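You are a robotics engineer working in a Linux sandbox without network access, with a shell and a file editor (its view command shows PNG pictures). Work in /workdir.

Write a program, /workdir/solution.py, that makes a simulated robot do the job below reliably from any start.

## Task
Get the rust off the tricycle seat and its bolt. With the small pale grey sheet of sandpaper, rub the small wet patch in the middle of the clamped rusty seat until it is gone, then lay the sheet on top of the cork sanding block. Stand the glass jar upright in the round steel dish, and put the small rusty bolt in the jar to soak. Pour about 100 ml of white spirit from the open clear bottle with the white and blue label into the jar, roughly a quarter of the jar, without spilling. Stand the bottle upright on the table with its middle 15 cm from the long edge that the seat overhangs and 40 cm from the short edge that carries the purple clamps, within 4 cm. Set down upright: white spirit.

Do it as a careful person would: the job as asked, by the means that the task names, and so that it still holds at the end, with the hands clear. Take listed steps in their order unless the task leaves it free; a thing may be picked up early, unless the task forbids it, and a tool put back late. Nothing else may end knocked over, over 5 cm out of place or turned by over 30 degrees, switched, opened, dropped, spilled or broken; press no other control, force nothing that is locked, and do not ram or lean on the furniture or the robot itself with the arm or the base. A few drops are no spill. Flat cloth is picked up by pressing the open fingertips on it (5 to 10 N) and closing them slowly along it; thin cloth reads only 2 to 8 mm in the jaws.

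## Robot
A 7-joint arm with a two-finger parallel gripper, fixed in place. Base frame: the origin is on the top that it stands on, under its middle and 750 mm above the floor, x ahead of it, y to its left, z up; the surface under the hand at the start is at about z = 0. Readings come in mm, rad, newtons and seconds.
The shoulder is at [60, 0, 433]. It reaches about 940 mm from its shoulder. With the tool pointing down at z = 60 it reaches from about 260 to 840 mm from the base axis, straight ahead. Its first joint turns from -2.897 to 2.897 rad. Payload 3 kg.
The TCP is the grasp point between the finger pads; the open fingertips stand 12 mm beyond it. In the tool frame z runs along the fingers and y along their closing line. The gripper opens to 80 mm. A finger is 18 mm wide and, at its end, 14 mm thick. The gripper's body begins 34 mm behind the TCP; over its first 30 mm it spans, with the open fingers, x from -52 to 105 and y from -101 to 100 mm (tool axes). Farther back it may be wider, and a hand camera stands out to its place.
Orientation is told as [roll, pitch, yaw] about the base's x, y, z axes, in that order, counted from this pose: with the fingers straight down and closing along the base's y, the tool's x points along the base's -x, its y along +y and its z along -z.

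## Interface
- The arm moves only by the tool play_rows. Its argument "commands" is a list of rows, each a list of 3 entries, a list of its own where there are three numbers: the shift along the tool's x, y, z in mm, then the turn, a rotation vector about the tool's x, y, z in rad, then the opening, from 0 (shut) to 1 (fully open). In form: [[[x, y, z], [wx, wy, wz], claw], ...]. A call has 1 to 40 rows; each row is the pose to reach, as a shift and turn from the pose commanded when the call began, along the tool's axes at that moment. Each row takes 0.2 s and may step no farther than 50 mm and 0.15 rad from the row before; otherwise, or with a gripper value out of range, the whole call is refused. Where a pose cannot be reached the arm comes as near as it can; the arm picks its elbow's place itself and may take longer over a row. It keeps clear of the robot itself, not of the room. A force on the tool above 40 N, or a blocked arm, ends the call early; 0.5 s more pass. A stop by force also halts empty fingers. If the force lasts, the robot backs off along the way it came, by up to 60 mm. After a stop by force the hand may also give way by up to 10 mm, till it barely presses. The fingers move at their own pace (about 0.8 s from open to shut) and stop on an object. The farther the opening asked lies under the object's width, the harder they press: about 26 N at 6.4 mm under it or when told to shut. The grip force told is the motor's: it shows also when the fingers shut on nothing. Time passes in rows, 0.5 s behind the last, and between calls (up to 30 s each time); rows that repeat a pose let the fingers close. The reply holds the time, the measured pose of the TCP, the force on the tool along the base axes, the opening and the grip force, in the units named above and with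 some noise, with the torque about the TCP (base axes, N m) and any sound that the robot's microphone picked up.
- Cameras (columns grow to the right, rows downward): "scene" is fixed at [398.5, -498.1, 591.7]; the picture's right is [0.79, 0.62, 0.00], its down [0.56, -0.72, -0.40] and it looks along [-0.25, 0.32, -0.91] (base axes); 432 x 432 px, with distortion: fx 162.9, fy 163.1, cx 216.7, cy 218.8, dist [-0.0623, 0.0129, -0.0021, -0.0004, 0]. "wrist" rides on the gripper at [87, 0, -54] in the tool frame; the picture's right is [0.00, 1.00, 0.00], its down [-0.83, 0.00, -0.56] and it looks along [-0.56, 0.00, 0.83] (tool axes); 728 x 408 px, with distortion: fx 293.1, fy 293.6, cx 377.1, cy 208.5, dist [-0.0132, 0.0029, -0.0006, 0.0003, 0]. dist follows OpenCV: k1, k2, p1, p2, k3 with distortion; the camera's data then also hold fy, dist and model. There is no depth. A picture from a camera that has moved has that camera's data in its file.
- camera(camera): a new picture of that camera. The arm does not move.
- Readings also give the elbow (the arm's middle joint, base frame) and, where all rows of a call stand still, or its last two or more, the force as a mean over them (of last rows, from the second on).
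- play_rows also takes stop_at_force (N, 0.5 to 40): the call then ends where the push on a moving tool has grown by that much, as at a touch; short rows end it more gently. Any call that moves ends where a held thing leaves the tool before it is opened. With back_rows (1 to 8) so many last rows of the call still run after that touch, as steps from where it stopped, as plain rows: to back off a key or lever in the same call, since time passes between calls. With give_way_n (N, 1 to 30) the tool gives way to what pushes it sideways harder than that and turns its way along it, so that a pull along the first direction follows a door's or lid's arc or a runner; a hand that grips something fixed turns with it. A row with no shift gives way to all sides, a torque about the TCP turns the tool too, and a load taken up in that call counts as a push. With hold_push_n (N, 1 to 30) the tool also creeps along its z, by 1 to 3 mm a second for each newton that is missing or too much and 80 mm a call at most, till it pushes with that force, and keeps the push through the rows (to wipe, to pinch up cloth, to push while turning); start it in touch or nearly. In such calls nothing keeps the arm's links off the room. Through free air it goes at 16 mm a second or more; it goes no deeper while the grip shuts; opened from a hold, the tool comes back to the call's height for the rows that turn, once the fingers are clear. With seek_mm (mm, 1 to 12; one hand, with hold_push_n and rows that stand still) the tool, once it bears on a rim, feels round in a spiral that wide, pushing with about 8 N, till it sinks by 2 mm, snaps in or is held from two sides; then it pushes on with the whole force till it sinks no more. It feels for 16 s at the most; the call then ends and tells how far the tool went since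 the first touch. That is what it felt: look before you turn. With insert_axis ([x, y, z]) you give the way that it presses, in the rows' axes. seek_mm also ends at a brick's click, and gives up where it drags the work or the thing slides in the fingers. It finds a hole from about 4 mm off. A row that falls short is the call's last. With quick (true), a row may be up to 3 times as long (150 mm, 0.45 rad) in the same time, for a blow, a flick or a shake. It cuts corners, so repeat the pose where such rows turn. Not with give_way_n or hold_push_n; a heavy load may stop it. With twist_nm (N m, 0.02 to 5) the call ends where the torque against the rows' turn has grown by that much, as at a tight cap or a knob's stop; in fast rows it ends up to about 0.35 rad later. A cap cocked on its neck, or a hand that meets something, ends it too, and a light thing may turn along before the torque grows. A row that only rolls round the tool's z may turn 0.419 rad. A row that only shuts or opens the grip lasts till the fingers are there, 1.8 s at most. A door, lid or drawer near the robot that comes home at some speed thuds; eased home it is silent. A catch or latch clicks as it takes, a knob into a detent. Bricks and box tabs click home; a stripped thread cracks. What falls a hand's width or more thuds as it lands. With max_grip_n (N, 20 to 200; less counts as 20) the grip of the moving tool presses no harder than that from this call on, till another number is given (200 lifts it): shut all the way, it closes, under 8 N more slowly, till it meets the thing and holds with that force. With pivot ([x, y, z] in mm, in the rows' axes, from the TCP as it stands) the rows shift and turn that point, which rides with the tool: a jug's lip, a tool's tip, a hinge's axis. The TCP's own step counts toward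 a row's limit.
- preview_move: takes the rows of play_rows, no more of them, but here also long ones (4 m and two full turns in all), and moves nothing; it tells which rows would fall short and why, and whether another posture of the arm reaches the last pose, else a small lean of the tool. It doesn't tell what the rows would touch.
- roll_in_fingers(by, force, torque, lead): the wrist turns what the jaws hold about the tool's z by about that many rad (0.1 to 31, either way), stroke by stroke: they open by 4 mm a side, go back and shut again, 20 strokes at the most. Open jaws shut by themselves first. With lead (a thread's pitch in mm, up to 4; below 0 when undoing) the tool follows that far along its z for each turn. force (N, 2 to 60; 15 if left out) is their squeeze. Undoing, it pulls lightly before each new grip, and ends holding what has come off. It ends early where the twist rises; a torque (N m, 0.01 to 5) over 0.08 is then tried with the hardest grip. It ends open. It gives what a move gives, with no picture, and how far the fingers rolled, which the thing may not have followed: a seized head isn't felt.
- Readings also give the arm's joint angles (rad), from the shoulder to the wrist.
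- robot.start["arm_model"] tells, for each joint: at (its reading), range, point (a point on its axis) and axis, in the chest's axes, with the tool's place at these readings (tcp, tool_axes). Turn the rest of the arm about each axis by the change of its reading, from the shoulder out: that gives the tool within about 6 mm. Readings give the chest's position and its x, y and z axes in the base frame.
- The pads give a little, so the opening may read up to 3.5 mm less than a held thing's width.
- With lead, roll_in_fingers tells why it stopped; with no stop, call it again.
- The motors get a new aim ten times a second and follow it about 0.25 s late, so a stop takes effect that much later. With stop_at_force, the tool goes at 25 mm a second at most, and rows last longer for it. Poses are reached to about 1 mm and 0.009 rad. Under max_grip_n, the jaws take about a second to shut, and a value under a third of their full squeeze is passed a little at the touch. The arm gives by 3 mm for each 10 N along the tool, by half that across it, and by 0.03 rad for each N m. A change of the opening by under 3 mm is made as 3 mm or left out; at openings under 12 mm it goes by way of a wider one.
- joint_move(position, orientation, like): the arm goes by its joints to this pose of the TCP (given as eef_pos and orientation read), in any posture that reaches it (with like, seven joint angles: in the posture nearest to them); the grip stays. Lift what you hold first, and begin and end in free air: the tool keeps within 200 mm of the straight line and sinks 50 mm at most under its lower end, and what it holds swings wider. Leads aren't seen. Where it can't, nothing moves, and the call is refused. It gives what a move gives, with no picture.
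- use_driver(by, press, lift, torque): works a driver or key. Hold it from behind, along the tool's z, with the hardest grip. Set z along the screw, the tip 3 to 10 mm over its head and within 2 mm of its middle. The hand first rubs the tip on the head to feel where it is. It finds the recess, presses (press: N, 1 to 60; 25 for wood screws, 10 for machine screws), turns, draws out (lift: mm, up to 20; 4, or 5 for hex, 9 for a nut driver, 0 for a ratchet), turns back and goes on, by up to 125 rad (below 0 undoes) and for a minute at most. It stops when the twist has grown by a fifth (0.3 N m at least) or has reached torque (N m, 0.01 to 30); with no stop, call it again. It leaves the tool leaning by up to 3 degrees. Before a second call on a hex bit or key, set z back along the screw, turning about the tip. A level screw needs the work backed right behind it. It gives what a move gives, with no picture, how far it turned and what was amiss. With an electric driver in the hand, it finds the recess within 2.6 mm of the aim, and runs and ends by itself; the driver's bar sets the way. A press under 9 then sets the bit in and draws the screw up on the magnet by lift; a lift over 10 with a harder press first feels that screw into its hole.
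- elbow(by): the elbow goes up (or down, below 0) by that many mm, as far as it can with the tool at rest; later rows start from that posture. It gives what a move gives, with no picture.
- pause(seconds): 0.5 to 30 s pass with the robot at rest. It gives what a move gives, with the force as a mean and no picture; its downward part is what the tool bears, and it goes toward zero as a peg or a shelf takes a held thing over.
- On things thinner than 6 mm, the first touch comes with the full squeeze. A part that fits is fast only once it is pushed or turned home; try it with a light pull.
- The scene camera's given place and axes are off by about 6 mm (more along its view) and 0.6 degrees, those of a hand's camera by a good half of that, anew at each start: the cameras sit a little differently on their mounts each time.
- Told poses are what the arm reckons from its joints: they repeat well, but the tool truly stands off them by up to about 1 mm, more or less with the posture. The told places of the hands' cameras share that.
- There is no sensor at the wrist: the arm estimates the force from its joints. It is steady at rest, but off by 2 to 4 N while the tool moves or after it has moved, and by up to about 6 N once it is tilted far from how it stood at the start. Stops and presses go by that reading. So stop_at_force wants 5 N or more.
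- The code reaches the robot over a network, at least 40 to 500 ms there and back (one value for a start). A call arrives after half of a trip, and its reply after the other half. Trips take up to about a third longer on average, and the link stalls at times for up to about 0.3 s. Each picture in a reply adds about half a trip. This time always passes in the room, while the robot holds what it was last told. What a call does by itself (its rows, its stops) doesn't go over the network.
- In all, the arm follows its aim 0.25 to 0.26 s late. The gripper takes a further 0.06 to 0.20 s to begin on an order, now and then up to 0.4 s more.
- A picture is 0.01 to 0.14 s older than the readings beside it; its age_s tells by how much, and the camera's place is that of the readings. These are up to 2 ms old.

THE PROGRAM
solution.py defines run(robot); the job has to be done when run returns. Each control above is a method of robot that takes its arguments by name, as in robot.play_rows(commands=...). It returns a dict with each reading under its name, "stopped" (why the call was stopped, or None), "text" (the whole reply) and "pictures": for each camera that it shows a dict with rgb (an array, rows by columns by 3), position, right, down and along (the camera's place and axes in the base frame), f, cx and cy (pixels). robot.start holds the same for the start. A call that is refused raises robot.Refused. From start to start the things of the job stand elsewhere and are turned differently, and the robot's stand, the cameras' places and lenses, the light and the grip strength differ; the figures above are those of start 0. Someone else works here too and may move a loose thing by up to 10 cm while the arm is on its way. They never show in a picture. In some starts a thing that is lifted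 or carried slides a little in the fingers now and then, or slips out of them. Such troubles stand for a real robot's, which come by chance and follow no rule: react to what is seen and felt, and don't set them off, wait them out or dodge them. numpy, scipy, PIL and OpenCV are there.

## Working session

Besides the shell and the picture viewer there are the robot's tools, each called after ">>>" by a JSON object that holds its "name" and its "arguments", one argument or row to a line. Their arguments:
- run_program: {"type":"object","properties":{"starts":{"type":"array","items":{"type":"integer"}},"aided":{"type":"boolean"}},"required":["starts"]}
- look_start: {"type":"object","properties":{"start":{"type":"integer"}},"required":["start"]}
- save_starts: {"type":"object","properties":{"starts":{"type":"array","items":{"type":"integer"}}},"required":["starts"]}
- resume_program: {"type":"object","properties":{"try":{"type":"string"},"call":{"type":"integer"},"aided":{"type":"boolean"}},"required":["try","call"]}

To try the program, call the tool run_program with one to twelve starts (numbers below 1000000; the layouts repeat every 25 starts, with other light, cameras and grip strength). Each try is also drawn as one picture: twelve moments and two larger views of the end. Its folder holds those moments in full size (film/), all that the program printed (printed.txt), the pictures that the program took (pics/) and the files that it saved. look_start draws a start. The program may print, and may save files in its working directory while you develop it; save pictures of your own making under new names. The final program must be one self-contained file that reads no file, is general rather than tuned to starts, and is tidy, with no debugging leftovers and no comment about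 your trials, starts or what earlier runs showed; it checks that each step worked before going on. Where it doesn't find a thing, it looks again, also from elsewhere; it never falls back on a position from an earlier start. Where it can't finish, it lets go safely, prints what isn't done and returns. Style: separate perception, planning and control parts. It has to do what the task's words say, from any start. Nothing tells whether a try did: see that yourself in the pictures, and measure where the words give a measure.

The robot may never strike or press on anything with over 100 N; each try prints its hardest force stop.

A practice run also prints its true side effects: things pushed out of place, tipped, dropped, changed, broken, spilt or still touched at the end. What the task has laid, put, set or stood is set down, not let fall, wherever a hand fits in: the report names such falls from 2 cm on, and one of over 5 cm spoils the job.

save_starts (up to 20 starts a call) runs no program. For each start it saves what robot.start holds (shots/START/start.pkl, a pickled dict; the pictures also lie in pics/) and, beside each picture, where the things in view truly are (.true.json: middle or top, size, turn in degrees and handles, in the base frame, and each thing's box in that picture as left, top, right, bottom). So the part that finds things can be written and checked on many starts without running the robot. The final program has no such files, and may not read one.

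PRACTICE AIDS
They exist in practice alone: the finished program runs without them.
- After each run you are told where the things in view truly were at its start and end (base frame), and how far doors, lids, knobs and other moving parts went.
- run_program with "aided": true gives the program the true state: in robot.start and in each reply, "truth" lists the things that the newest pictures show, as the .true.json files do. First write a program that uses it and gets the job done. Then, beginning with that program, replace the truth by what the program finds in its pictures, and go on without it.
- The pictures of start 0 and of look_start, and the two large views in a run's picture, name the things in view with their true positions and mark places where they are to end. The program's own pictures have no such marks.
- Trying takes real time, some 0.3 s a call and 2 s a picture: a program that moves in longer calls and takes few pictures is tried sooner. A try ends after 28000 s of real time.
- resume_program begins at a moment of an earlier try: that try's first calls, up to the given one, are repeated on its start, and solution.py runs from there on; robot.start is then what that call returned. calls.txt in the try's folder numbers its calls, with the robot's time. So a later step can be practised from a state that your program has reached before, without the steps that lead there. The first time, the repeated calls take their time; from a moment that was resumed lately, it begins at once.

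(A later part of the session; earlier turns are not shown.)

```bash
cd /workdir && cat src/a_head.py src/b_things.py src/g_scene.py src/s_scout.py
```

```text
import copy
import itertools
import warnings
from contextlib import suppress
from dataclasses import dataclass, field, replace
from functools import cached_property, partial

import cv2
import numpy as np
from scipy import ndimage
from scipy.optimize import brentq, least_squares
from scipy.spatial.transform import Rotation

UP = np.array([0.0, 0.0, 1.0])
TOOL_DOWN = np.diag([-1.0, 1.0, -1.0])
DEG = np.pi / 180


class Trouble(Exception):
    """A step did not work."""


class NoWay(Trouble):
    """The arm cannot get there."""


class FellShort(Trouble):
    """The arm did not get where it was sent."""


class Lost(Trouble):
    """A thing is nowhere to be seen."""


def unit(v):
    v = np.asarray(v, float)
    return v / np.linalg.norm(v, axis=-1, keepdims=True)


def rotvec(matrix):
    return Rotation.from_matrix(matrix).as_rotvec()


def heading(angle):
    return np.stack([np.cos(angle), np.sin(angle), np.zeros_like(angle)], -1)


def bearing(v):
    v = np.asarray(v, float)
    return np.arctan2(v[..., 1], v[..., 0])


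def wrap(angle):
    return (angle + np.pi) % (2 * np.pi) - np.pi


def at_height(point, z):
    return np.array([point[0], point[1], z], float)


def apart(a, b):
    """Horizontal distance."""
    return float(np.hypot(a[0] - b[0], a[1] - b[1]))


def around(count):
    return np.arange(count) * 2 * np.pi / count


def cylinder(radius, heights):
    """Points round the z axis."""
    return np.vstack([heading(around(16)) * radius + UP * z for z in heights])


def pose(place, yaw, lean=0.0, roll=0.0):
    """A tool pose: the fingers lean from straight down toward yaw, and are rolled about themselves."""
    return np.array([*place, yaw, lean, roll], float)


def axes_of(poses):
    angles = np.asarray(poses, float)[..., 3:]
    flat = angles.reshape(-1, 3) * [1, -1, 1] + [0, np.pi, 0]
    return Rotation.from_euler("ZYZ", flat).as_matrix().reshape(*angles.shape, 3)


def shifted(tool_pose, shift):
    return tool_pose + np.r_[shift, 0, 0, 0]


def raised(tool_pose, height):
    return shifted(tool_pose, UP * height)
GOAL_FROM_LONG_EDGE, GOAL_FROM_SHORT_EDGE, GOAL_TOLERANCE = 150.0, 400.0, 30.0
POUR_VOLUME = 100.0

BENCH_WIDTH = 750.0
TIP, FINGER_HALF_WIDTH, FULL_OPENING = 12.0, 9.0, 80.0
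SHEET_SIZE = (85.0, 38.0)
BLOCK_SIZE = (110.0, 62.0, 30.0)
SEAT_TOP, SEAT_AREA, PATCH_RADIUS, CLAMP_TOP = 16.0, 36000.0, 18.0, 58.0
DISH_RADIUS, DISH_HEIGHT, DISH_FLOOR = 75.0, 42.0, 14.0
JAR_RADIUS, JAR_NECK, JAR_HEIGHT = 43.0, 38.5, 100.0
JAR_RIM = [(100.0, 35.5), (100.0, 38.0)]
JAR_BANDS = [(19.0, 42.5), (44.0, 42.5), (78.0, 41.5)]
BOLT_HEIGHT = 29.0
BOTTLE_FLOOR, BOTTLE_WALL = 3.0, 1.0
LABEL_TOP, LABEL_RADIUS, RING_HEIGHT, RING_RADIUS = 141.0, 37.7, 221.0, 17.5
BOTTLE_RADIUS, BOTTLE_NECK, BOTTLE_HEIGHT = 38.0, 14.0, 243.0
BOTTLE_PROFILE = np.array([(0, 34), (6, 36.8), (152, 36.8), (158, 36.5), (164, 35.6), (170, 33.3), (180, 28),
                           (200, 17.8), (210, 14.5), (243, 14)])
PLATE_CORNERS = np.array([(-195.0, -122.0, 70.0), (150.0, 216.0, 100.0)])
MOUNT_PLAY = np.array([3.0, 3.0, 3.0, 0.006, 0.006, 0.006])


def corner_distance(a, b):
    """Distance from the region where both signed distances are negative."""
    return np.hypot(np.maximum(a, 0), np.maximum(b, 0)) + np.minimum(np.maximum(a, b), 0)


@dataclass
class Solid:
    """An upright cylinder, ring or rounded box to keep clear of."""
    place: np.ndarray
    radius: float
    top: float
    half: tuple = (0.0, 0.0)
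    yaw: float = 0.0
    wall: float = np.inf

    def distance(self, points):
        x, y = points[..., 0] - self.place[0], points[..., 1] - self.place[1]
        cos, sin = np.cos(self.yaw), np.sin(self.yaw)
        side = corner_distance(np.abs(x * cos + y * sin) - self.half[0],
                               np.abs(y * cos - x * sin) - self.half[1]) - self.radius
        return corner_distance(np.maximum(side, -side - self.wall), points[..., 2] - self.top)


STAND_PLATE = Solid(np.array([-22.0, 48.0]), 0.0, 100.0, (173.0, 171.0))
STAND_MAST = Solid(np.array([-160.0, 180.0]), 35.0, 2000.0)
ARM_TRUNK = Solid(np.array([60.0, 0.0]), 85.0, 400.0)
class Scene:
    """What is known of the bench: it is built from survey views and kept up to date from near views."""

    FINDERS = {"bottle": (find_bottle, 0.42), "dish": (find_dish, 0.52), "jar": (find_jar, 0.39),
               "block": (find_block, 0.72), "sheet": (find_sheet, 0.62), "bolt": (find_bolt, 0.78)}
    FLAT = {"block", "sheet", "bolt"}
    NEAR, BERTH, LEAST_DETAIL, FAVOUR = 170.0, 16.0, 0.5, 0.11

    def __init__(self):
        self.mount = np.zeros(6)
        self.views, self.pairs, self.reliefs = [], [], []
        self.things, self.unsure, self.vacated = {}, set(), {}
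        self.middle = self.clamps = self.corner = self.seat = self.clutter = None

    def add(self, views):
        """Takes in survey views; each makes a stereo pair with the next."""
        self.views += views
        self.pairs += zip(views, views[1:])

    def sketch(self, start):
        """Sets the middle of the area that the clamps and the large things take."""
        overhead = Overhead(self.views, Grid(start, 680, 4.0))
        clamps, score = find_clamps(overhead)
        places = [clamps if score > 0.4 else start, start]
        for name in ("dish", "bottle"):
            finder, enough = self.FINDERS[name]
            thing, score = finder(overhead)
            places += [thing.place] * (score > 0.8 * enough)
        self.middle = at_height((np.min(places, 0) + np.max(places, 0)) / 2, 0)

    def build(self):
        """Makes out everything anew from all survey views; tells whether the corner and the seat are found."""
        self.mount = find_mount(self.views, Grid(self.middle, 350, 1.5))
        for view in self.views:
            view.correct(self.mount)
        self.reliefs = [Relief(*pair) for pair in self.pairs]
        self.clamps, clamps_score = find_clamps(Overhead(self.views, Grid(self.middle, 600, 5.0)))
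        overhead = Overhead(self.views, Grid(self.clamps, 520, 3.0), self.reliefs)
        self.corner, corner_score = find_corner(overhead, self.clamps)
        seat, seat_score = find_seat(overhead, self.clamps)
        self.seat = Solid(seat, 85.0, SEAT_TOP)
        self.things, self.unsure, self.clutter = {}, set(), None
        for name, (finder, enough) in self.FINDERS.items():
            if name == "sheet":
                self.clutter = Clutter(self.reliefs, self.middle, self.corner, [STAND_PLATE, *self.things.values()])
            self.things[name], score = finder(self.overhead_for(name, self.views, self.reliefs))
            if score < enough:
                self.unsure.add(name)
        return clamps_score > 0.4 and corner_score > 0.2 and 0.8 < seat_score < 1.6

    def overhead_for(self, name, views, reliefs):
        """The bench, set up to look for a thing where it has room and the views show enough."""
        if name in self.FLAT:
            views = [view.past(self.things[other] for other in {"bottle", "jar"} - self.unsure) for view in views]
        overhead = Overhead(views, Grid(self.middle, 500, 2.5), reliefs)
        overhead.allowed = self.room_for(name, overhead.grid.at(0)) & (overhead.detail > self.LEAST_DETAIL)
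        return overhead

    def obstacles(self, *but):
        solids = {"seat": self.seat, "clutter": self.clutter, **self.things}
        return [replace(solid, radius=self.BERTH) if name == "bolt" else solid
                for name, solid in solids.items() if name not in but]

    def room_for(self, name, points):
        """Where on the bench the middle of a thing can lie."""
        room = (self.corner.inside(points) > 5) & (STAND_PLATE.distance(points) > 0) & (self.seat.distance(points) > 0)
        if self.clutter is not None and name in self.FLAT:
            room &= ~self.clutter.covers(points)
        for other, thing in self.things.items():
            if other != name and other not in self.unsure and {name, other} != {"jar", "dish"}:
                room &= replace(thing, wall=np.inf).distance(points) > 0
        return room

    def supports(self, name):
        """The heights on which a thing may rest, each with what it then rests on."""
        rests = {"jar": [(DISH_FLOOR, self.things["dish"])],
                 "sheet": [(BLOCK_SIZE[2], self.things["block"]), (SEAT_TOP, self.seat)]}
        return [(0.0, None)] + rests.get(name, [])

    def look_for(self, name, view, near, held=None):
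        """Finds a thing in a near view, round a place, and keeps it; returns None if it is not there."""
        finder, enough = self.FINDERS[name]
        if "bottle" not in (name, held):
            view = view.past([self.things["bottle"]])
        overhead = Overhead([view], Grid(near, self.NEAR, 1.25))
        ground, fits, known = overhead.grid.at(0), [], self.things[name].place
        if name not in self.unsure:
            overhead.favour = self.FAVOUR * np.clip(2 - np.linalg.norm(overhead.grid.xy - known[:2], axis=2) / 9, 0, 1)
        for foot, support in self.supports(name):
            if support is None:
                overhead.allowed = self.room_for(name, ground)
                if name == "jar":
                    overhead.allowed &= np.linalg.norm(ground - self.things["dish"].place, axis=2) > DISH_RADIUS
                fits.append(finder(overhead))
            else:
                overhead.allowed = replace(support, wall=np.inf).distance(ground) < 0
                fits += [finder(overhead, foot)] if overhead.allowed.any() else []
        thing, score = max(fits, key=lambda fit: fit[1])
        if score < enough:
            return None
        if self.clutter.covers(thing.place + cylinder(thing.radius, [0])).mean() > 0.5:
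            self.clutter.give_up(thing)
        self.things[name] = thing
        self.unsure.discard(name)
        return thing

    def expect(self, name, foot):
        """Notes a thing as resting on a point, till it is seen."""
        thing = self.things[name]
        self.things[name] = replace(thing, place=foot, top=thing.top + foot[2] - thing.place[2])

    def lose(self, name, near):
        self.expect(name, at_height(near, 0))
        self.unsure.add(name)

    def guesses(self, name, pairs):
        """The likeliest places of a thing: on what it may rest on, and by some new stereo pairs of views."""
        yield from (support.place for _, support in self.supports(name)[1:])
        if pairs:
            overhead = self.overhead_for(name, sum(pairs, []), [Relief(*pair) for pair in pairs])
            for _ in range(5):
                place = self.FINDERS[name][0](overhead)[0].place
                overhead.allowed &= np.linalg.norm(overhead.grid.xy - place[:2], axis=2) > 80
                yield place

    def room_at(self, spots, name):
        """How far some spots on the bench are from all things but one, and from the edges."""
        solids = [replace(thing, wall=np.inf) for other, thing in self.things.items() if other != name]
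        gaps = [solid.distance(spots) for solid in solids + [self.seat, STAND_PLATE]]
        return np.min(gaps + [self.clutter.distance(spots + UP * Clutter.IGNORED), self.corner.inside(spots)], 0)

    def free_spot(self, near, name, within=18.0):
        """The spot close to a place where a thing has the most room."""
        spots = at_height(near, 0) + np.vstack([heading(around(12)) * radius for radius in np.linspace(0, within, 4)])
        room = np.minimum(self.room_at(spots, name), self.things[name].radius + 20)
        return spots[np.argmax(room - 0.1 * np.linalg.norm(spots[:, :2] - near[:2], axis=1))]

    def bare_spots(self, name):
        """Spots that are known to be bare, since things have lain there or are to; the thing's own comes last."""
        places = [self.vacated[other] for other in sorted(self.vacated, key=lambda other: other == name)]
        spots = [self.free_spot(place, name) for place in [self.bottle_goal, *places]]
        return [spot for spot in spots if self.room_at(spot, name) > self.things[name].radius] or spots[-1:]

    @property
    def jar_in_dish(self):
        jar, dish = self.things["jar"], self.things["dish"]
        return jar.place[2] > 0 and apart(jar.place, dish.place) < DISH_RADIUS - JAR_RADIUS

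    @property
    def bottle_goal(self):
        return self.corner.spot(GOAL_FROM_LONG_EDGE, GOAL_FROM_SHORT_EDGE)
class Scout:
    """Moves the hand's camera about till the scene is made out, and brings the hand to things."""

    LOOKS = {"bottle": (130, 270), "dish": (20, 260), "jar": (70, 220), "block": (30, 210), "sheet": (0, 190),
             "bolt": (15, 190)}
    # From the long edge, from the short edge, and the least height to look from.
    TOUR = [(140, 370, 280), (140, 620, 400), (400, 620, 400), (470, 380, 280), (470, 130, 280)]

    def __init__(self, arm, planner, scene):
        self.arm, self.planner, self.scene = arm, planner, scene
        self.hold = None
        self.turns = itertools.cycle(np.array([0, 60, -60, 120, -120, 180]) * DEG)

    @property
    def load(self):
        return finger_spheres(self.arm.width) if self.hold is None else self.hold.spheres

    def obstacles(self, *but):
        return self.scene.obstacles(*but, self.hold and self.hold.NAME)

    def view(self):
        view = View(self.arm.picture(), self.arm.place, self.arm.axes, self.arm.width)
        view.correct(self.scene.mount)
        return view

    def view_past_load(self):
        view = self.view()
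        if self.hold:
            view.hide(view.at_hand(self.hold.bulk))
        return view

    def go(self, ways):
        """Brings the hand to the beginning of the best route; returns the way's index and that route."""
        for _ in range(4):
            way, plan = self.planner.choose(self.arm.pose, self.arm.joints, ways)
            if self.arm.enter(plan, **(self.hold.PACE if self.hold else {})):
                return way, plan.route
            self.planner.refused.append(plan.entry)
        raise NoWay("the robot refuses the postures that lead there")

    def can_go(self, ways):
        try:
            return bool(self.planner.choose(self.arm.pose, self.arm.joints, ways))
        except NoWay:
            return False

    def views_along(self, ways):
        """A view from each pose of a route, if the arm can get there."""
        try:
            _, route = self.go(ways)
        except NoWay:
            return []
        views = [self.view_past_load()]
        for tool_pose in route[1:]:
            self.arm.move(tool_pose)
            views.append(self.view_past_load())
        return views

    def tour(self):
        """Stereo pairs of views of the seat and all over the bench next to it, from other sides each time."""
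        scene, turn, pairs = self.scene, next(self.turns), []
        for target, lowest in [(scene.seat.place, 280), *((scene.corner.spot(*spot), z) for *spot, z in self.TOUR)]:
            yaw, heights = bearing(target - scene.middle) + turn, np.arange(lowest, 401, 60)
            pairs.append(self.views_along(stereo_look(target, yaw, heights, self.obstacles())))
        return [pair for pair in pairs if pair]

    def survey(self):
        scene = self.scene
        scene.add(self.views_along(panorama(self.arm.place)))
        scene.sketch(self.arm.place)
        for turn in np.array([-60, 60, 180]) * DEG:
            scene.add(self.views_along(stereo_look(scene.middle, outward(scene.middle) + turn, [400], [])))
        scene.build()
        for _ in range(3):
            for pair in self.tour():
                scene.add(pair)
            if scene.build():
                return
        raise Trouble("the seat and the bench's edges are not to be made out")

    def look_from(self, target, distance, elevations=(56, 42, 28), used=()):
        self.go(near_look(target, distance, elevations, self.obstacles(), self.load, used, 14 * DEG * bool(self.hold)))

    def find(self, name, near):
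        """Looks for a thing round a place, from where the hand is and past what it holds."""
        return self.scene.look_for(name, self.view_past_load(), near)

    def places_to_search(self, name):
        """Where a thing was last seen, to be looked at from two sides, and then what a new tour suggests."""
        yield from [self.scene.things[name].place] * 2
        yield from self.scene.guesses(name, self.tour())

    def locate(self, name):
        """Looks for a thing from near by till it is found."""
        self.scene.unsure.add(name)
        if self.hold and self.hold.UPRIGHT:
            raise Trouble(f"the {name} is not to be seen past the {self.hold.NAME}")
        height, distance = self.LOOKS[name]
        for place in self.places_to_search(name):
            try:
                self.look_from(place + UP * height, distance, used=[self.arm.angles[0]])
            except NoWay:
                continue
            if self.find(name, place):
                return self.scene.things[name]
        raise Lost(f"the {name} is not to be seen")

    def see(self, name):
        """Finds a thing again: from where the hand is, or else from elsewhere."""
        return self.find(name, self.scene.things[name].place) or self.locate(name)

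    def approach(self, name, ways_to):
        """Goes to where a route to a thing begins, and fits the route to what is seen from there."""
        for _ in range(5):
            planned = self.scene.things[name]
            try:
                way, route = self.go(ways_to(planned))
            except NoWay:
                self.scene.unsure.add(name)
                raise
            seen = self.find(name, planned.place)
            if seen is None:
                self.locate(name)
            elif (np.linalg.norm(seen.place - planned.place) < 10 and abs(seen.top - planned.top) < 1
                  and abs(np.sin(seen.yaw - planned.yaw)) < 0.12):
                return way, shifted(route, seen.place - planned.place)
        raise Trouble(f"the {name} is not where it is looked for")
```

```bash
cd /workdir && cat src/t_job.py src/r_arm.py
```

```text
class Pouring:
    """Tips the held bottle over the jar, and tells from the shore line in it how much has run out."""

    VOLUMES = np.arange(2.5, 700, 2.5)
    CLEAR_SHORE = 0.5

    def __init__(self, arm, scout):
        self.arm, self.scout = arm, scout
        self.full = self.left = self.lay_path = None
        self.tilt, self.head = 0.0, 3.0

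    def tip(self, tilt, turn=0.06):
        waypoints, self.tilt = self.lay_path().between(self.tilt, tilt), tilt
        self.arm.move(waypoints, step=15, turn=turn)

    def gauge(self, tilts, least, most):
        """The volume in the bottle and how clearly it shows; the tilts end before one at which it would run out."""
        hold, evidences = self.scout.hold, []
        volumes = self.VOLUMES[(self.VOLUMES >= least) & (self.VOLUMES <= most)]
        volume, clearness = 0.0, 0.0
        for tilt in tilts:
            if len(evidences) > 1 and clearness > self.CLEAR_SHORE and volume > Liquid(tilt).kept(1.0):
                break
            self.tip(tilt)
            self.arm.pause(1.0)
            view = self.scout.view()
            hold.refit(view)
            evidences.append(shore_evidence(view, hold.bottle, volumes))
            evidence = np.mean(evidences, 0)
            volume, clearness = volumes[evidence.argmax()], evidence.max()
        return volume, clearness

    def pour_once(self, wanted):
        """Lets most of what is too much in the bottle run out, and measures what is left."""
        aim = wanted + 0.12 * (self.left - wanted)
        tilt = min(tilt_keeping(aim, self.head), PourPath.TILTS[-1])
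        self.tip(min(tilt_keeping(self.left, 2.0), tilt))
        self.tip(tilt, 0.0025)
        self.arm.pause(4.0)
        expected = min(Liquid(tilt).kept(self.head), self.left)
        tilts = tilt_keeping(expected, 0.0) - np.array([2, 6, 10]) * DEG
        volume, clearness = self.gauge(tilts, Liquid(tilt).kept(-2.0) - 10, self.left + 8)
        self.left = volume if clearness > 0.5 * self.CLEAR_SHORE else expected
        self.head = min(np.arange(0, 10, 0.25), key=lambda head: abs(Liquid(tilt).kept(head) - self.left))

    def run(self, lay_path):
        """The path is laid anew for each move, since the bottle may shift in the fingers."""
        self.lay_path, self.tilt = lay_path, 0.0
        try:
            if self.full is None:
                self.full = self.left = self.gauge(np.array([76, 82, 86, 88]) * DEG, 50, 450)[0]
            wanted = max(self.full - POUR_VOLUME, 0.0)
            for _ in range(6):
                if self.left < wanted + 6:
                    break
                self.pour_once(wanted)
        finally:
            self.tip(0.0)
        if abs(self.full - self.left - POUR_VOLUME) > 25:
            raise Trouble(f"about {self.full - self.left:.0f} ml have run out")


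class Job:
    """The steps of the job. Each can be begun again from wherever trouble has left things."""

    ATTEMPTS = 5
    THIN_REST = 0.5

    def __init__(self, robot):
        self.troubles = (Trouble, robot.Refused)
        self.arm, self.scene = Arm(robot), Scene()
        self.scout = Scout(self.arm, Planner(Kinematics(robot.start)), self.scene)
        self.pouring = Pouring(self.arm, self.scout)
        self.patch = None

    @property
    def steps(self):
        return [("finding the things on the bench", self.scout.survey),
                ("rubbing the wet patch off the seat", self.rub_patch),
                ("laying the sheet on the block", self.lay_sheet),
                ("standing the jar in the dish", self.stand_jar),
                ("putting the bolt in the jar", self.soak_bolt),
                ("pouring the white spirit into the jar", self.pour),
                ("standing the bottle at its place", self.stand_bottle)]

    def run(self):
        for number, (_, step) in enumerate(self.steps):
            if not self.attempt(self.clear_doubts, step):
                self.attempt(self.let_go)
                print("Not done:", "; ".join(words for words, _ in self.steps[number:]))
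                return
        print("The job is done.")

    def attempt(self, *steps):
        for count in range(self.ATTEMPTS):
            try:
                for step in steps:
                    step()
                return True
            except self.troubles as trouble:
                print("Trouble:", trouble)
                if isinstance(trouble, Lost):
                    break
                self.recover(trouble)
                if count and isinstance(trouble, NoWay) and self.scout.hold:
                    self.scene.unsure.add(self.scout.hold.NAME)
        return False

    def clear_doubts(self):
        """Looks for the things in doubt; what is held is set down first if it is one, or has to stay upright."""
        for name in [name for name in self.scene.things if name in self.scene.unsure]:
            if self.scout.hold and (self.scout.hold.UPRIGHT or self.scout.hold.NAME == name):
                self.let_go()
            with suppress(Lost):
                self.scout.locate(name)

    def holds_still(self):
        hold = self.scout.hold
        return hold is not None and hold.WIDTHS[0] <= self.arm.width <= hold.WIDTHS[1]

    def check_grip(self):
        if not self.holds_still():
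            raise Trouble(f"the {self.scout.hold.NAME} is not in the fingers")

    def recover(self, trouble):
        """Notes a dead end, or a lost thing as lying somewhere under the hand, and backs the hand off."""
        arm, hold, things = self.arm, self.scout.hold, self.scene.things
        try:
            if isinstance(trouble, FellShort):
                self.scout.planner.dead_ends.append(arm.joints)
            if isinstance(trouble, (FellShort, NoWay)):
                arm.raise_elbow()
            if hold is not None and not self.holds_still():
                self.scout.hold = None
                if hold.NAME == "bolt" and self.scene.jar_in_dish and apart(arm.place, things["jar"].place) < 28:
                    del things["bolt"]
                else:
                    self.scene.lose(hold.NAME, arm.place)
                    arm.grip(hold.OPENING)
            if self.scout.hold is None and arm.place[2] < 250:
                arm.follow(shifted(arm.pose, -60 * arm.axes[:, 2]), step=15)
            arm.follow(raised(arm.pose, np.clip(300 - arm.place[2], 0, 50)), step=15)
        except self.troubles as trouble:
            print("Trouble in backing off:", trouble)

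    def let_go(self):
        """Sets down what is held on a free part of the bench."""
        hold = self.scout.hold
        if hold is not None:
            spots = self.scene.bare_spots(hold.NAME)
            self.set_down(self.scout.go([[hold.put(spot, self.scout.obstacles())] for spot in spots])[1])

    def pick(self, holds, then):
        """Takes a thing, unless it is held, in the hold that best suits the stages that follow."""
        if self.scout.hold is not None:
            return self.scout.hold
        arm, name = self.arm, holds[0].NAME
        arm.grip(holds[0].OPENING)

        def ways(thing):
            return [[hold.take(thing, self.scene.obstacles(name)), *then(hold)] for hold in holds]

        way, (_, near, grasp, lifted) = self.scout.approach(name, ways)
        hold = holds[way]
        arm.opening = hold.OPENING
        arm.move(near, step=25)
        if name == "sheet":
            arm.touch(grasp, 6)
            arm.stroke(np.r_[np.arange(hold.OPENING, 12, -4.5), 0, 0, 0], 7.0)
        else:
            if name == "bottle":
                grasp = self.line_up(hold, grasp)
            if (arm.feel(grasp, 6.0, 8.0) or 0) > 4:
                self.scene.unsure.add(name)
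                raise Trouble(f"the hand met something on its way to the {name}")
            arm.grip(hold.WIDTHS[1] + 4 if name != "bottle" else FULL_OPENING)
            arm.shut(hold.SQUEEZE)
        self.scout.hold = hold
        self.check_grip()
        if self.scene.things[name].place[2] == 0:
            self.scene.vacated.setdefault(name, self.scene.things[name].place)
        arm.move(raised(grasp, lifted[2] - grasp[2]), step=10)
        self.check_grip()
        return hold

    def line_up(self, hold, grasp):
        """Centres the open fingers on the bottle from right before it; returns the pose for the grasp."""
        view = self.scout.view()
        middle = grasp[:3] + axes_of(grasp) @ hold.bottle.middle
        guess = BottlePose((middle - view.hand_place) @ view.hand_axes, UP @ view.hand_axes)
        seen, score = fit_bottle(view, guess, np.array([1.0, 3.0, 3.0, 1e-3, 2e-3, 2e-3]))
        if score < 1.5:
            self.scene.unsure.add("bottle")
            raise Trouble("the bottle is not before the fingers")
        shift = at_height(view.placed(seen).middle - middle, 0)
        self.arm.move(shifted(grasp, shift - heading(grasp[3]) * 55), step=15)
        return shifted(grasp, shift)

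    def set_down(self, route):
        """Lowers what is held along a route till it rests, lets it go and draws the hand back."""
        arm, hold = self.arm, self.scout.hold
        _, near, down, *away = route
        arm.move(near, step=15)
        self.check_grip()
        foot = down[:3] - hold.at(np.zeros(3), down[3])[:3]
        arm.touch(down, late=hold.SLACK)
        self.scout.hold = None
        self.scene.expect(hold.NAME, foot)
        if hold.NAME == "sheet":
            arm.stroke(np.r_[0, np.linspace(4, hold.RELEASE_OPENING, 14), [hold.RELEASE_OPENING] * 2], 6.0)
        else:
            arm.grip(hold.RELEASE_OPENING)
        arm.move(away[0], step=12)
        arm.move(away[1], step=25)

    def inspect_seat(self, target, used=()):
        self.scout.look_from(target, 165, (22, 27, 34, 45), used)
        return self.scout.view_past_load()

    def find_patch(self):
        used = []
        for _ in range(3):
            patch = Patch(self.inspect_seat(self.scene.seat.place, used), self.scene.seat.place)
            if patch.contrast > Patch.PLAIN:
                return patch
            used.append(self.arm.angles[0])
        raise Trouble("the wet patch is not to be seen")

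    def take_sheet(self):
        others, block = self.scene.obstacles, self.scene.things["block"]
        return self.pick(SheetHold.all(), lambda hold: [hold.wipe(self.patch.place, others("sheet", "seat")),
                                                        hold.lay(block, others("sheet", "block"))])

    def rub_patch(self):
        """The sheet rests on the liquid till it has soaked, goes round, and is drawn off slowly."""
        arm = self.arm
        self.patch = self.patch or self.find_patch()
        hold, spot = self.take_sheet(), self.patch.place
        for _ in range(3):
            _, (_, down, _, end, lifted) = self.scout.go([[hold.wipe(spot, self.scout.obstacles("seat"))]])
            arm.move(raised(down, 25), step=20)
            arm.touch(down, 8)
            arm.rub(np.vstack([[down] * 20, hold.circles(down), np.linspace(down, end, 56)]), 5.0)
            arm.move(lifted, step=15)
            self.check_grip()
            share, spot = self.patch.rest(self.inspect_seat(self.patch.place))
            if share < self.THIN_REST:
                return
        print("A thin film is left on the seat that the sheet does not take up.")

    def lay_sheet(self):
        hold = self.take_sheet()
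        self.set_down(self.scout.approach("block", lambda block: [[hold.lay(block, self.scout.obstacles("block"))]])[1])
        block, sheet = self.scout.see("block"), self.scout.see("sheet")
        if sheet.place[2] < block.top or block.distance(at_height(sheet.place, 0)) > -8:
            raise Trouble("the sheet does not lie well on the block")

    def make_room(self):
        """Moves the bolt aside if the jar, once in the dish, would leave the hand no way to it."""
        scout, things = self.scout, self.scene.things
        if scout.hold is None and "bolt" in things:
            jar = Solid(JarHold.spot(things["dish"], things["bolt"]), JAR_RADIUS + 10, DISH_FLOOR + JAR_HEIGHT)
            solids = scout.obstacles("bolt", "jar") + [jar]
            if not scout.can_go([[hold.take(things["bolt"], solids)] for hold in BoltHold.all()]):
                self.pick(BoltHold.all(), lambda hold: [])
        if isinstance(scout.hold, BoltHold):
            self.let_go()
            scout.see("bolt")

    def stand_jar(self):
        things = self.scene.things

        def into(dish, hold):
            return [hold.put(hold.spot(dish, things.get("bolt")), self.scene.obstacles("jar"))]

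        self.make_room()
        hold = self.pick(JarHold.all(), lambda hold: into(things["dish"], hold))
        self.set_down(self.scout.approach("dish", lambda dish: [into(dish, hold)])[1])
        self.scout.see("jar")
        if not self.scene.jar_in_dish:
            raise Trouble("the jar does not stand in the dish")

    def drop_bolt(self):
        """The fingers open only a little in the jar's neck, and shut again to feel that the bolt has left."""
        arm = self.arm
        _, (_, near, down, *away) = self.scout.approach("jar", lambda jar: [
            [hold.drop(jar, self.scout.obstacles("jar"))] for hold in BoltHold.all()])
        arm.move(near, step=15)
        self.check_grip()
        if (arm.feel(down, 4.0, 5.0) or 0) > 15:
            raise Trouble("the bolt does not go into the jar's mouth")
        arm.grip(BoltHold.DROP_OPENING)
        arm.grip(0.0)
        if self.holds_still():
            raise Trouble("the bolt has not left the fingers")
        self.scout.hold = None
        del self.scene.things["bolt"]
        arm.move(away[0], step=12)
        arm.move(away[1], step=25)

    def soak_bolt(self):
        if "bolt" in self.scene.things:
            self.pick(BoltHold.all(), lambda hold: [])
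            self.drop_bolt()
        self.scout.see("jar")

    def bottle_stages(self, hold, slant=None):
        """Pouring at a slant, if one is given, and standing the bottle at its place."""
        scene = self.scene
        spot = scene.free_spot(scene.bottle_goal, "bottle")
        pour = [hold.pour(scene.things["jar"], scene.obstacles("bottle", "jar"), slant)] if slant else []
        return [*pour, hold.put(spot, scene.obstacles("bottle"))]

    def check_jar(self, hold):
        """Makes sure that the jar is still under the bottle, if the arm has room for a glance."""
        jar = self.scene.things["jar"]
        with suppress(NoWay):
            _, (_, aside, back) = self.scout.go([[hold.glance(self.arm.pose, jar, self.scout.obstacles())]])
            self.arm.move(aside, **hold.PACE)
            view = self.scout.view()
            hold.refit(view)
            seen = self.scene.look_for("jar", view, jar.place, hold.NAME)
            self.arm.move(back, **hold.PACE)
            if seen is None or np.linalg.norm(seen.place - jar.place) > 12:
                self.scene.unsure |= {"dish", "jar"}
                raise Trouble("the jar is not under the bottle")

    def pour(self):
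        if not self.scene.jar_in_dish:
            self.stand_jar()
        hold = self.pick(BottleHold.all(), lambda hold: self.bottle_stages(hold, hold.slant))
        way, route = self.scout.go([self.bottle_stages(hold, slant) for slant in hold.SLANTS])
        self.check_jar(hold)
        self.check_grip()
        yaw, slant = self.arm.angles[0], np.copysign(hold.SLANTS[way], route[1, 5] - route[0, 5])
        self.pouring.run(partial(PourPath, hold, self.scene.things["jar"], yaw, slant, self.scout.obstacles("jar")))

    def stand_bottle(self):
        hold = self.pick(BottleHold.all(), self.bottle_stages)
        self.set_down(self.scout.go([self.bottle_stages(hold)])[1])
        if apart(self.scout.see("bottle").place, self.scene.bottle_goal) > GOAL_TOLERANCE:
            raise Trouble("the bottle does not stand at its place")


def run(robot):
    Job(robot).run()
class Arm:
    """Drives the robot through poses and keeps its newest readings."""

    FIRM_GRIP = 12.0

    def __init__(self, robot):
        self.robot = robot
        self.reading = robot.start
        self.angles = np.array([robot.start["orientation"][2], 0.0, 0.0])
        self.opening = FULL_OPENING

    @property
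    def place(self):
        return np.array(self.reading["eef_pos"], float)

    @property
    def axes(self):
        return Rotation.from_euler("xyz", self.reading["orientation"]).as_matrix() @ TOOL_DOWN

    @property
    def pose(self):
        return np.r_[self.place, self.angles]

    @property
    def joints(self):
        return np.array(self.reading["joint angles"], float)

    @property
    def width(self):
        return self.reading["gripper_width"]

    def rows(self, poses, openings=None, **options):
        """One row for each pose. Returns why the call was stopped, or None."""
        poses = np.atleast_2d(poses)
        openings = np.broadcast_to(self.opening if openings is None else openings, len(poses))
        place, axes = self.place, self.axes
        commands = [[(axes.T @ (row[:3] - place)).tolist(), rotvec(axes.T @ turned).tolist(),
                     float(opening / FULL_OPENING)]
                    for row, turned, opening in zip(poses, axes_of(poses), openings)]
        self.reading = self.robot.play_rows(commands=commands, **options)
        self.opening = self.width if self.reading["stopped"] and np.ptp(openings) else openings[-1]
        passed = np.vstack([np.r_[place, self.angles], poses])[::-1]
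        self.angles = passed[np.linalg.norm(rotvec(self.axes.T @ axes_of(passed)), axis=1).argmin(), 3:]
        return self.reading["stopped"]

    def follow(self, waypoints, step=40.0, turn=0.12, **options):
        """Goes through the waypoints by at most step mm and turn rad a row, starting and ending softly."""
        path = np.vstack([self.pose, waypoints])
        change = np.diff(path, axis=0)
        time = np.r_[0, np.cumsum(np.maximum(np.linalg.norm(change[:, :3], axis=1) / step,
                                             np.abs(change[:, 3:]).sum(1) / turn) + 1e-6)]
        count = int(np.ceil(time[-1])) + 1
        paces = np.r_[0.5, np.ones(count - 2), 0.5]
        moments = np.cumsum(paces) / paces.sum() * time[-1]
        poses = np.array([np.interp(moments, time, column) for column in path.T]).T
        for part in np.array_split(poses, (count + 39) // 40):
            stopped = self.rows(part, **options)
            if stopped:
                return stopped
            if np.linalg.norm(self.place - part[-1, :3]) > 12 and "hold_push_n" not in options:
                raise FellShort("the arm fell short")
        return None

    def move(self, *waypoints, **pace):
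        stopped = self.follow(np.vstack(waypoints), **pace)
        if stopped:
            raise Trouble(f"a move was stopped: {stopped}")

    def jump(self, tool_pose, posture):
        with warnings.catch_warnings(action="ignore"):
            orientation = Rotation.from_matrix(axes_of(tool_pose) @ TOOL_DOWN).as_euler("xyz")
        self.reading = self.robot.joint_move(position=tool_pose[:3].tolist(), orientation=orientation.tolist(),
                                             like=posture.tolist())
        self.angles = tool_pose[3:]

    def enter(self, plan, **pace):
        """Brings the tool to the first pose of the plan's route; tells whether the robot agreed to that."""
        self.move(plan.transit, **pace)
        if plan.entry is not None:
            try:
                self.jump(plan.route[0], plan.entry)
            except self.robot.Refused:
                return False
            plan.route = plan.route[1:]
            self.move(plan.route[0], **pace)
        return True

    def feel(self, tool_pose, step=3.0, force=6.0):
        """Goes gently toward a pose; returns how far from it something was met, or None."""
        for _ in range(2):
            if not self.follow(tool_pose, step, stop_at_force=force):
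                return None
            short = float(np.linalg.norm(self.place - tool_pose[:3]))
            if short < 14:
                break
        return short

    def touch(self, down, early=25.0, late=8.0):
        """Comes down till what is held, or the fingers, rest on something about at a pose."""
        short = self.feel(raised(down, -late), force=5.0)
        if short is None or short > early + late:
            raise Trouble("the hand did not come to rest where it should")

    def press(self, poses, force, openings=None):
        """Rows under a steady push straight down."""
        stopped = self.rows(poses, openings, hold_push_n=force, insert_axis=(self.axes.T @ -UP).tolist())
        if stopped:
            raise Trouble(f"pressing was stopped: {stopped}")

    def stroke(self, openings, force):
        """Slides the fingers along what they rest on, once the push has built up; more lightly if they chatter."""
        openings = np.r_[[openings[0]] * 6, openings]
        for share in (1.0, 0.7, 0.55):
            with suppress(Trouble):
                return self.press([self.pose] * len(openings), share * force, openings)
        raise Trouble("the fingers do not slide under a steady push")

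    def rub(self, poses, force):
        """Follows level poses at the height where the push holds the tool."""
        for part in np.array_split(poses, (len(poses) + 39) // 40):
            self.press(raised(part, self.place[2] - part[0, 2]), force)

    def grip(self, opening):
        self.rows(self.pose, opening)

    def shut(self, squeeze):
        """Shuts the fingers in one stroke, which gives their full squeeze, up to a limit."""
        for _ in range(2):
            self.rows([self.pose] * 2, 0.0, max_grip_n=squeeze)
            if self.reading["grip_force"] > self.FIRM_GRIP:
                return
            self.grip(min(self.width + 10, FULL_OPENING))
        raise Trouble("the fingers do not squeeze")

    def raise_elbow(self):
        self.reading = self.robot.elbow(by=120.0)

    def pause(self, seconds):
        self.reading = self.robot.pause(seconds=seconds)

    def picture(self):
        return self.robot.camera(camera="wrist")["pictures"]["wrist"]
```

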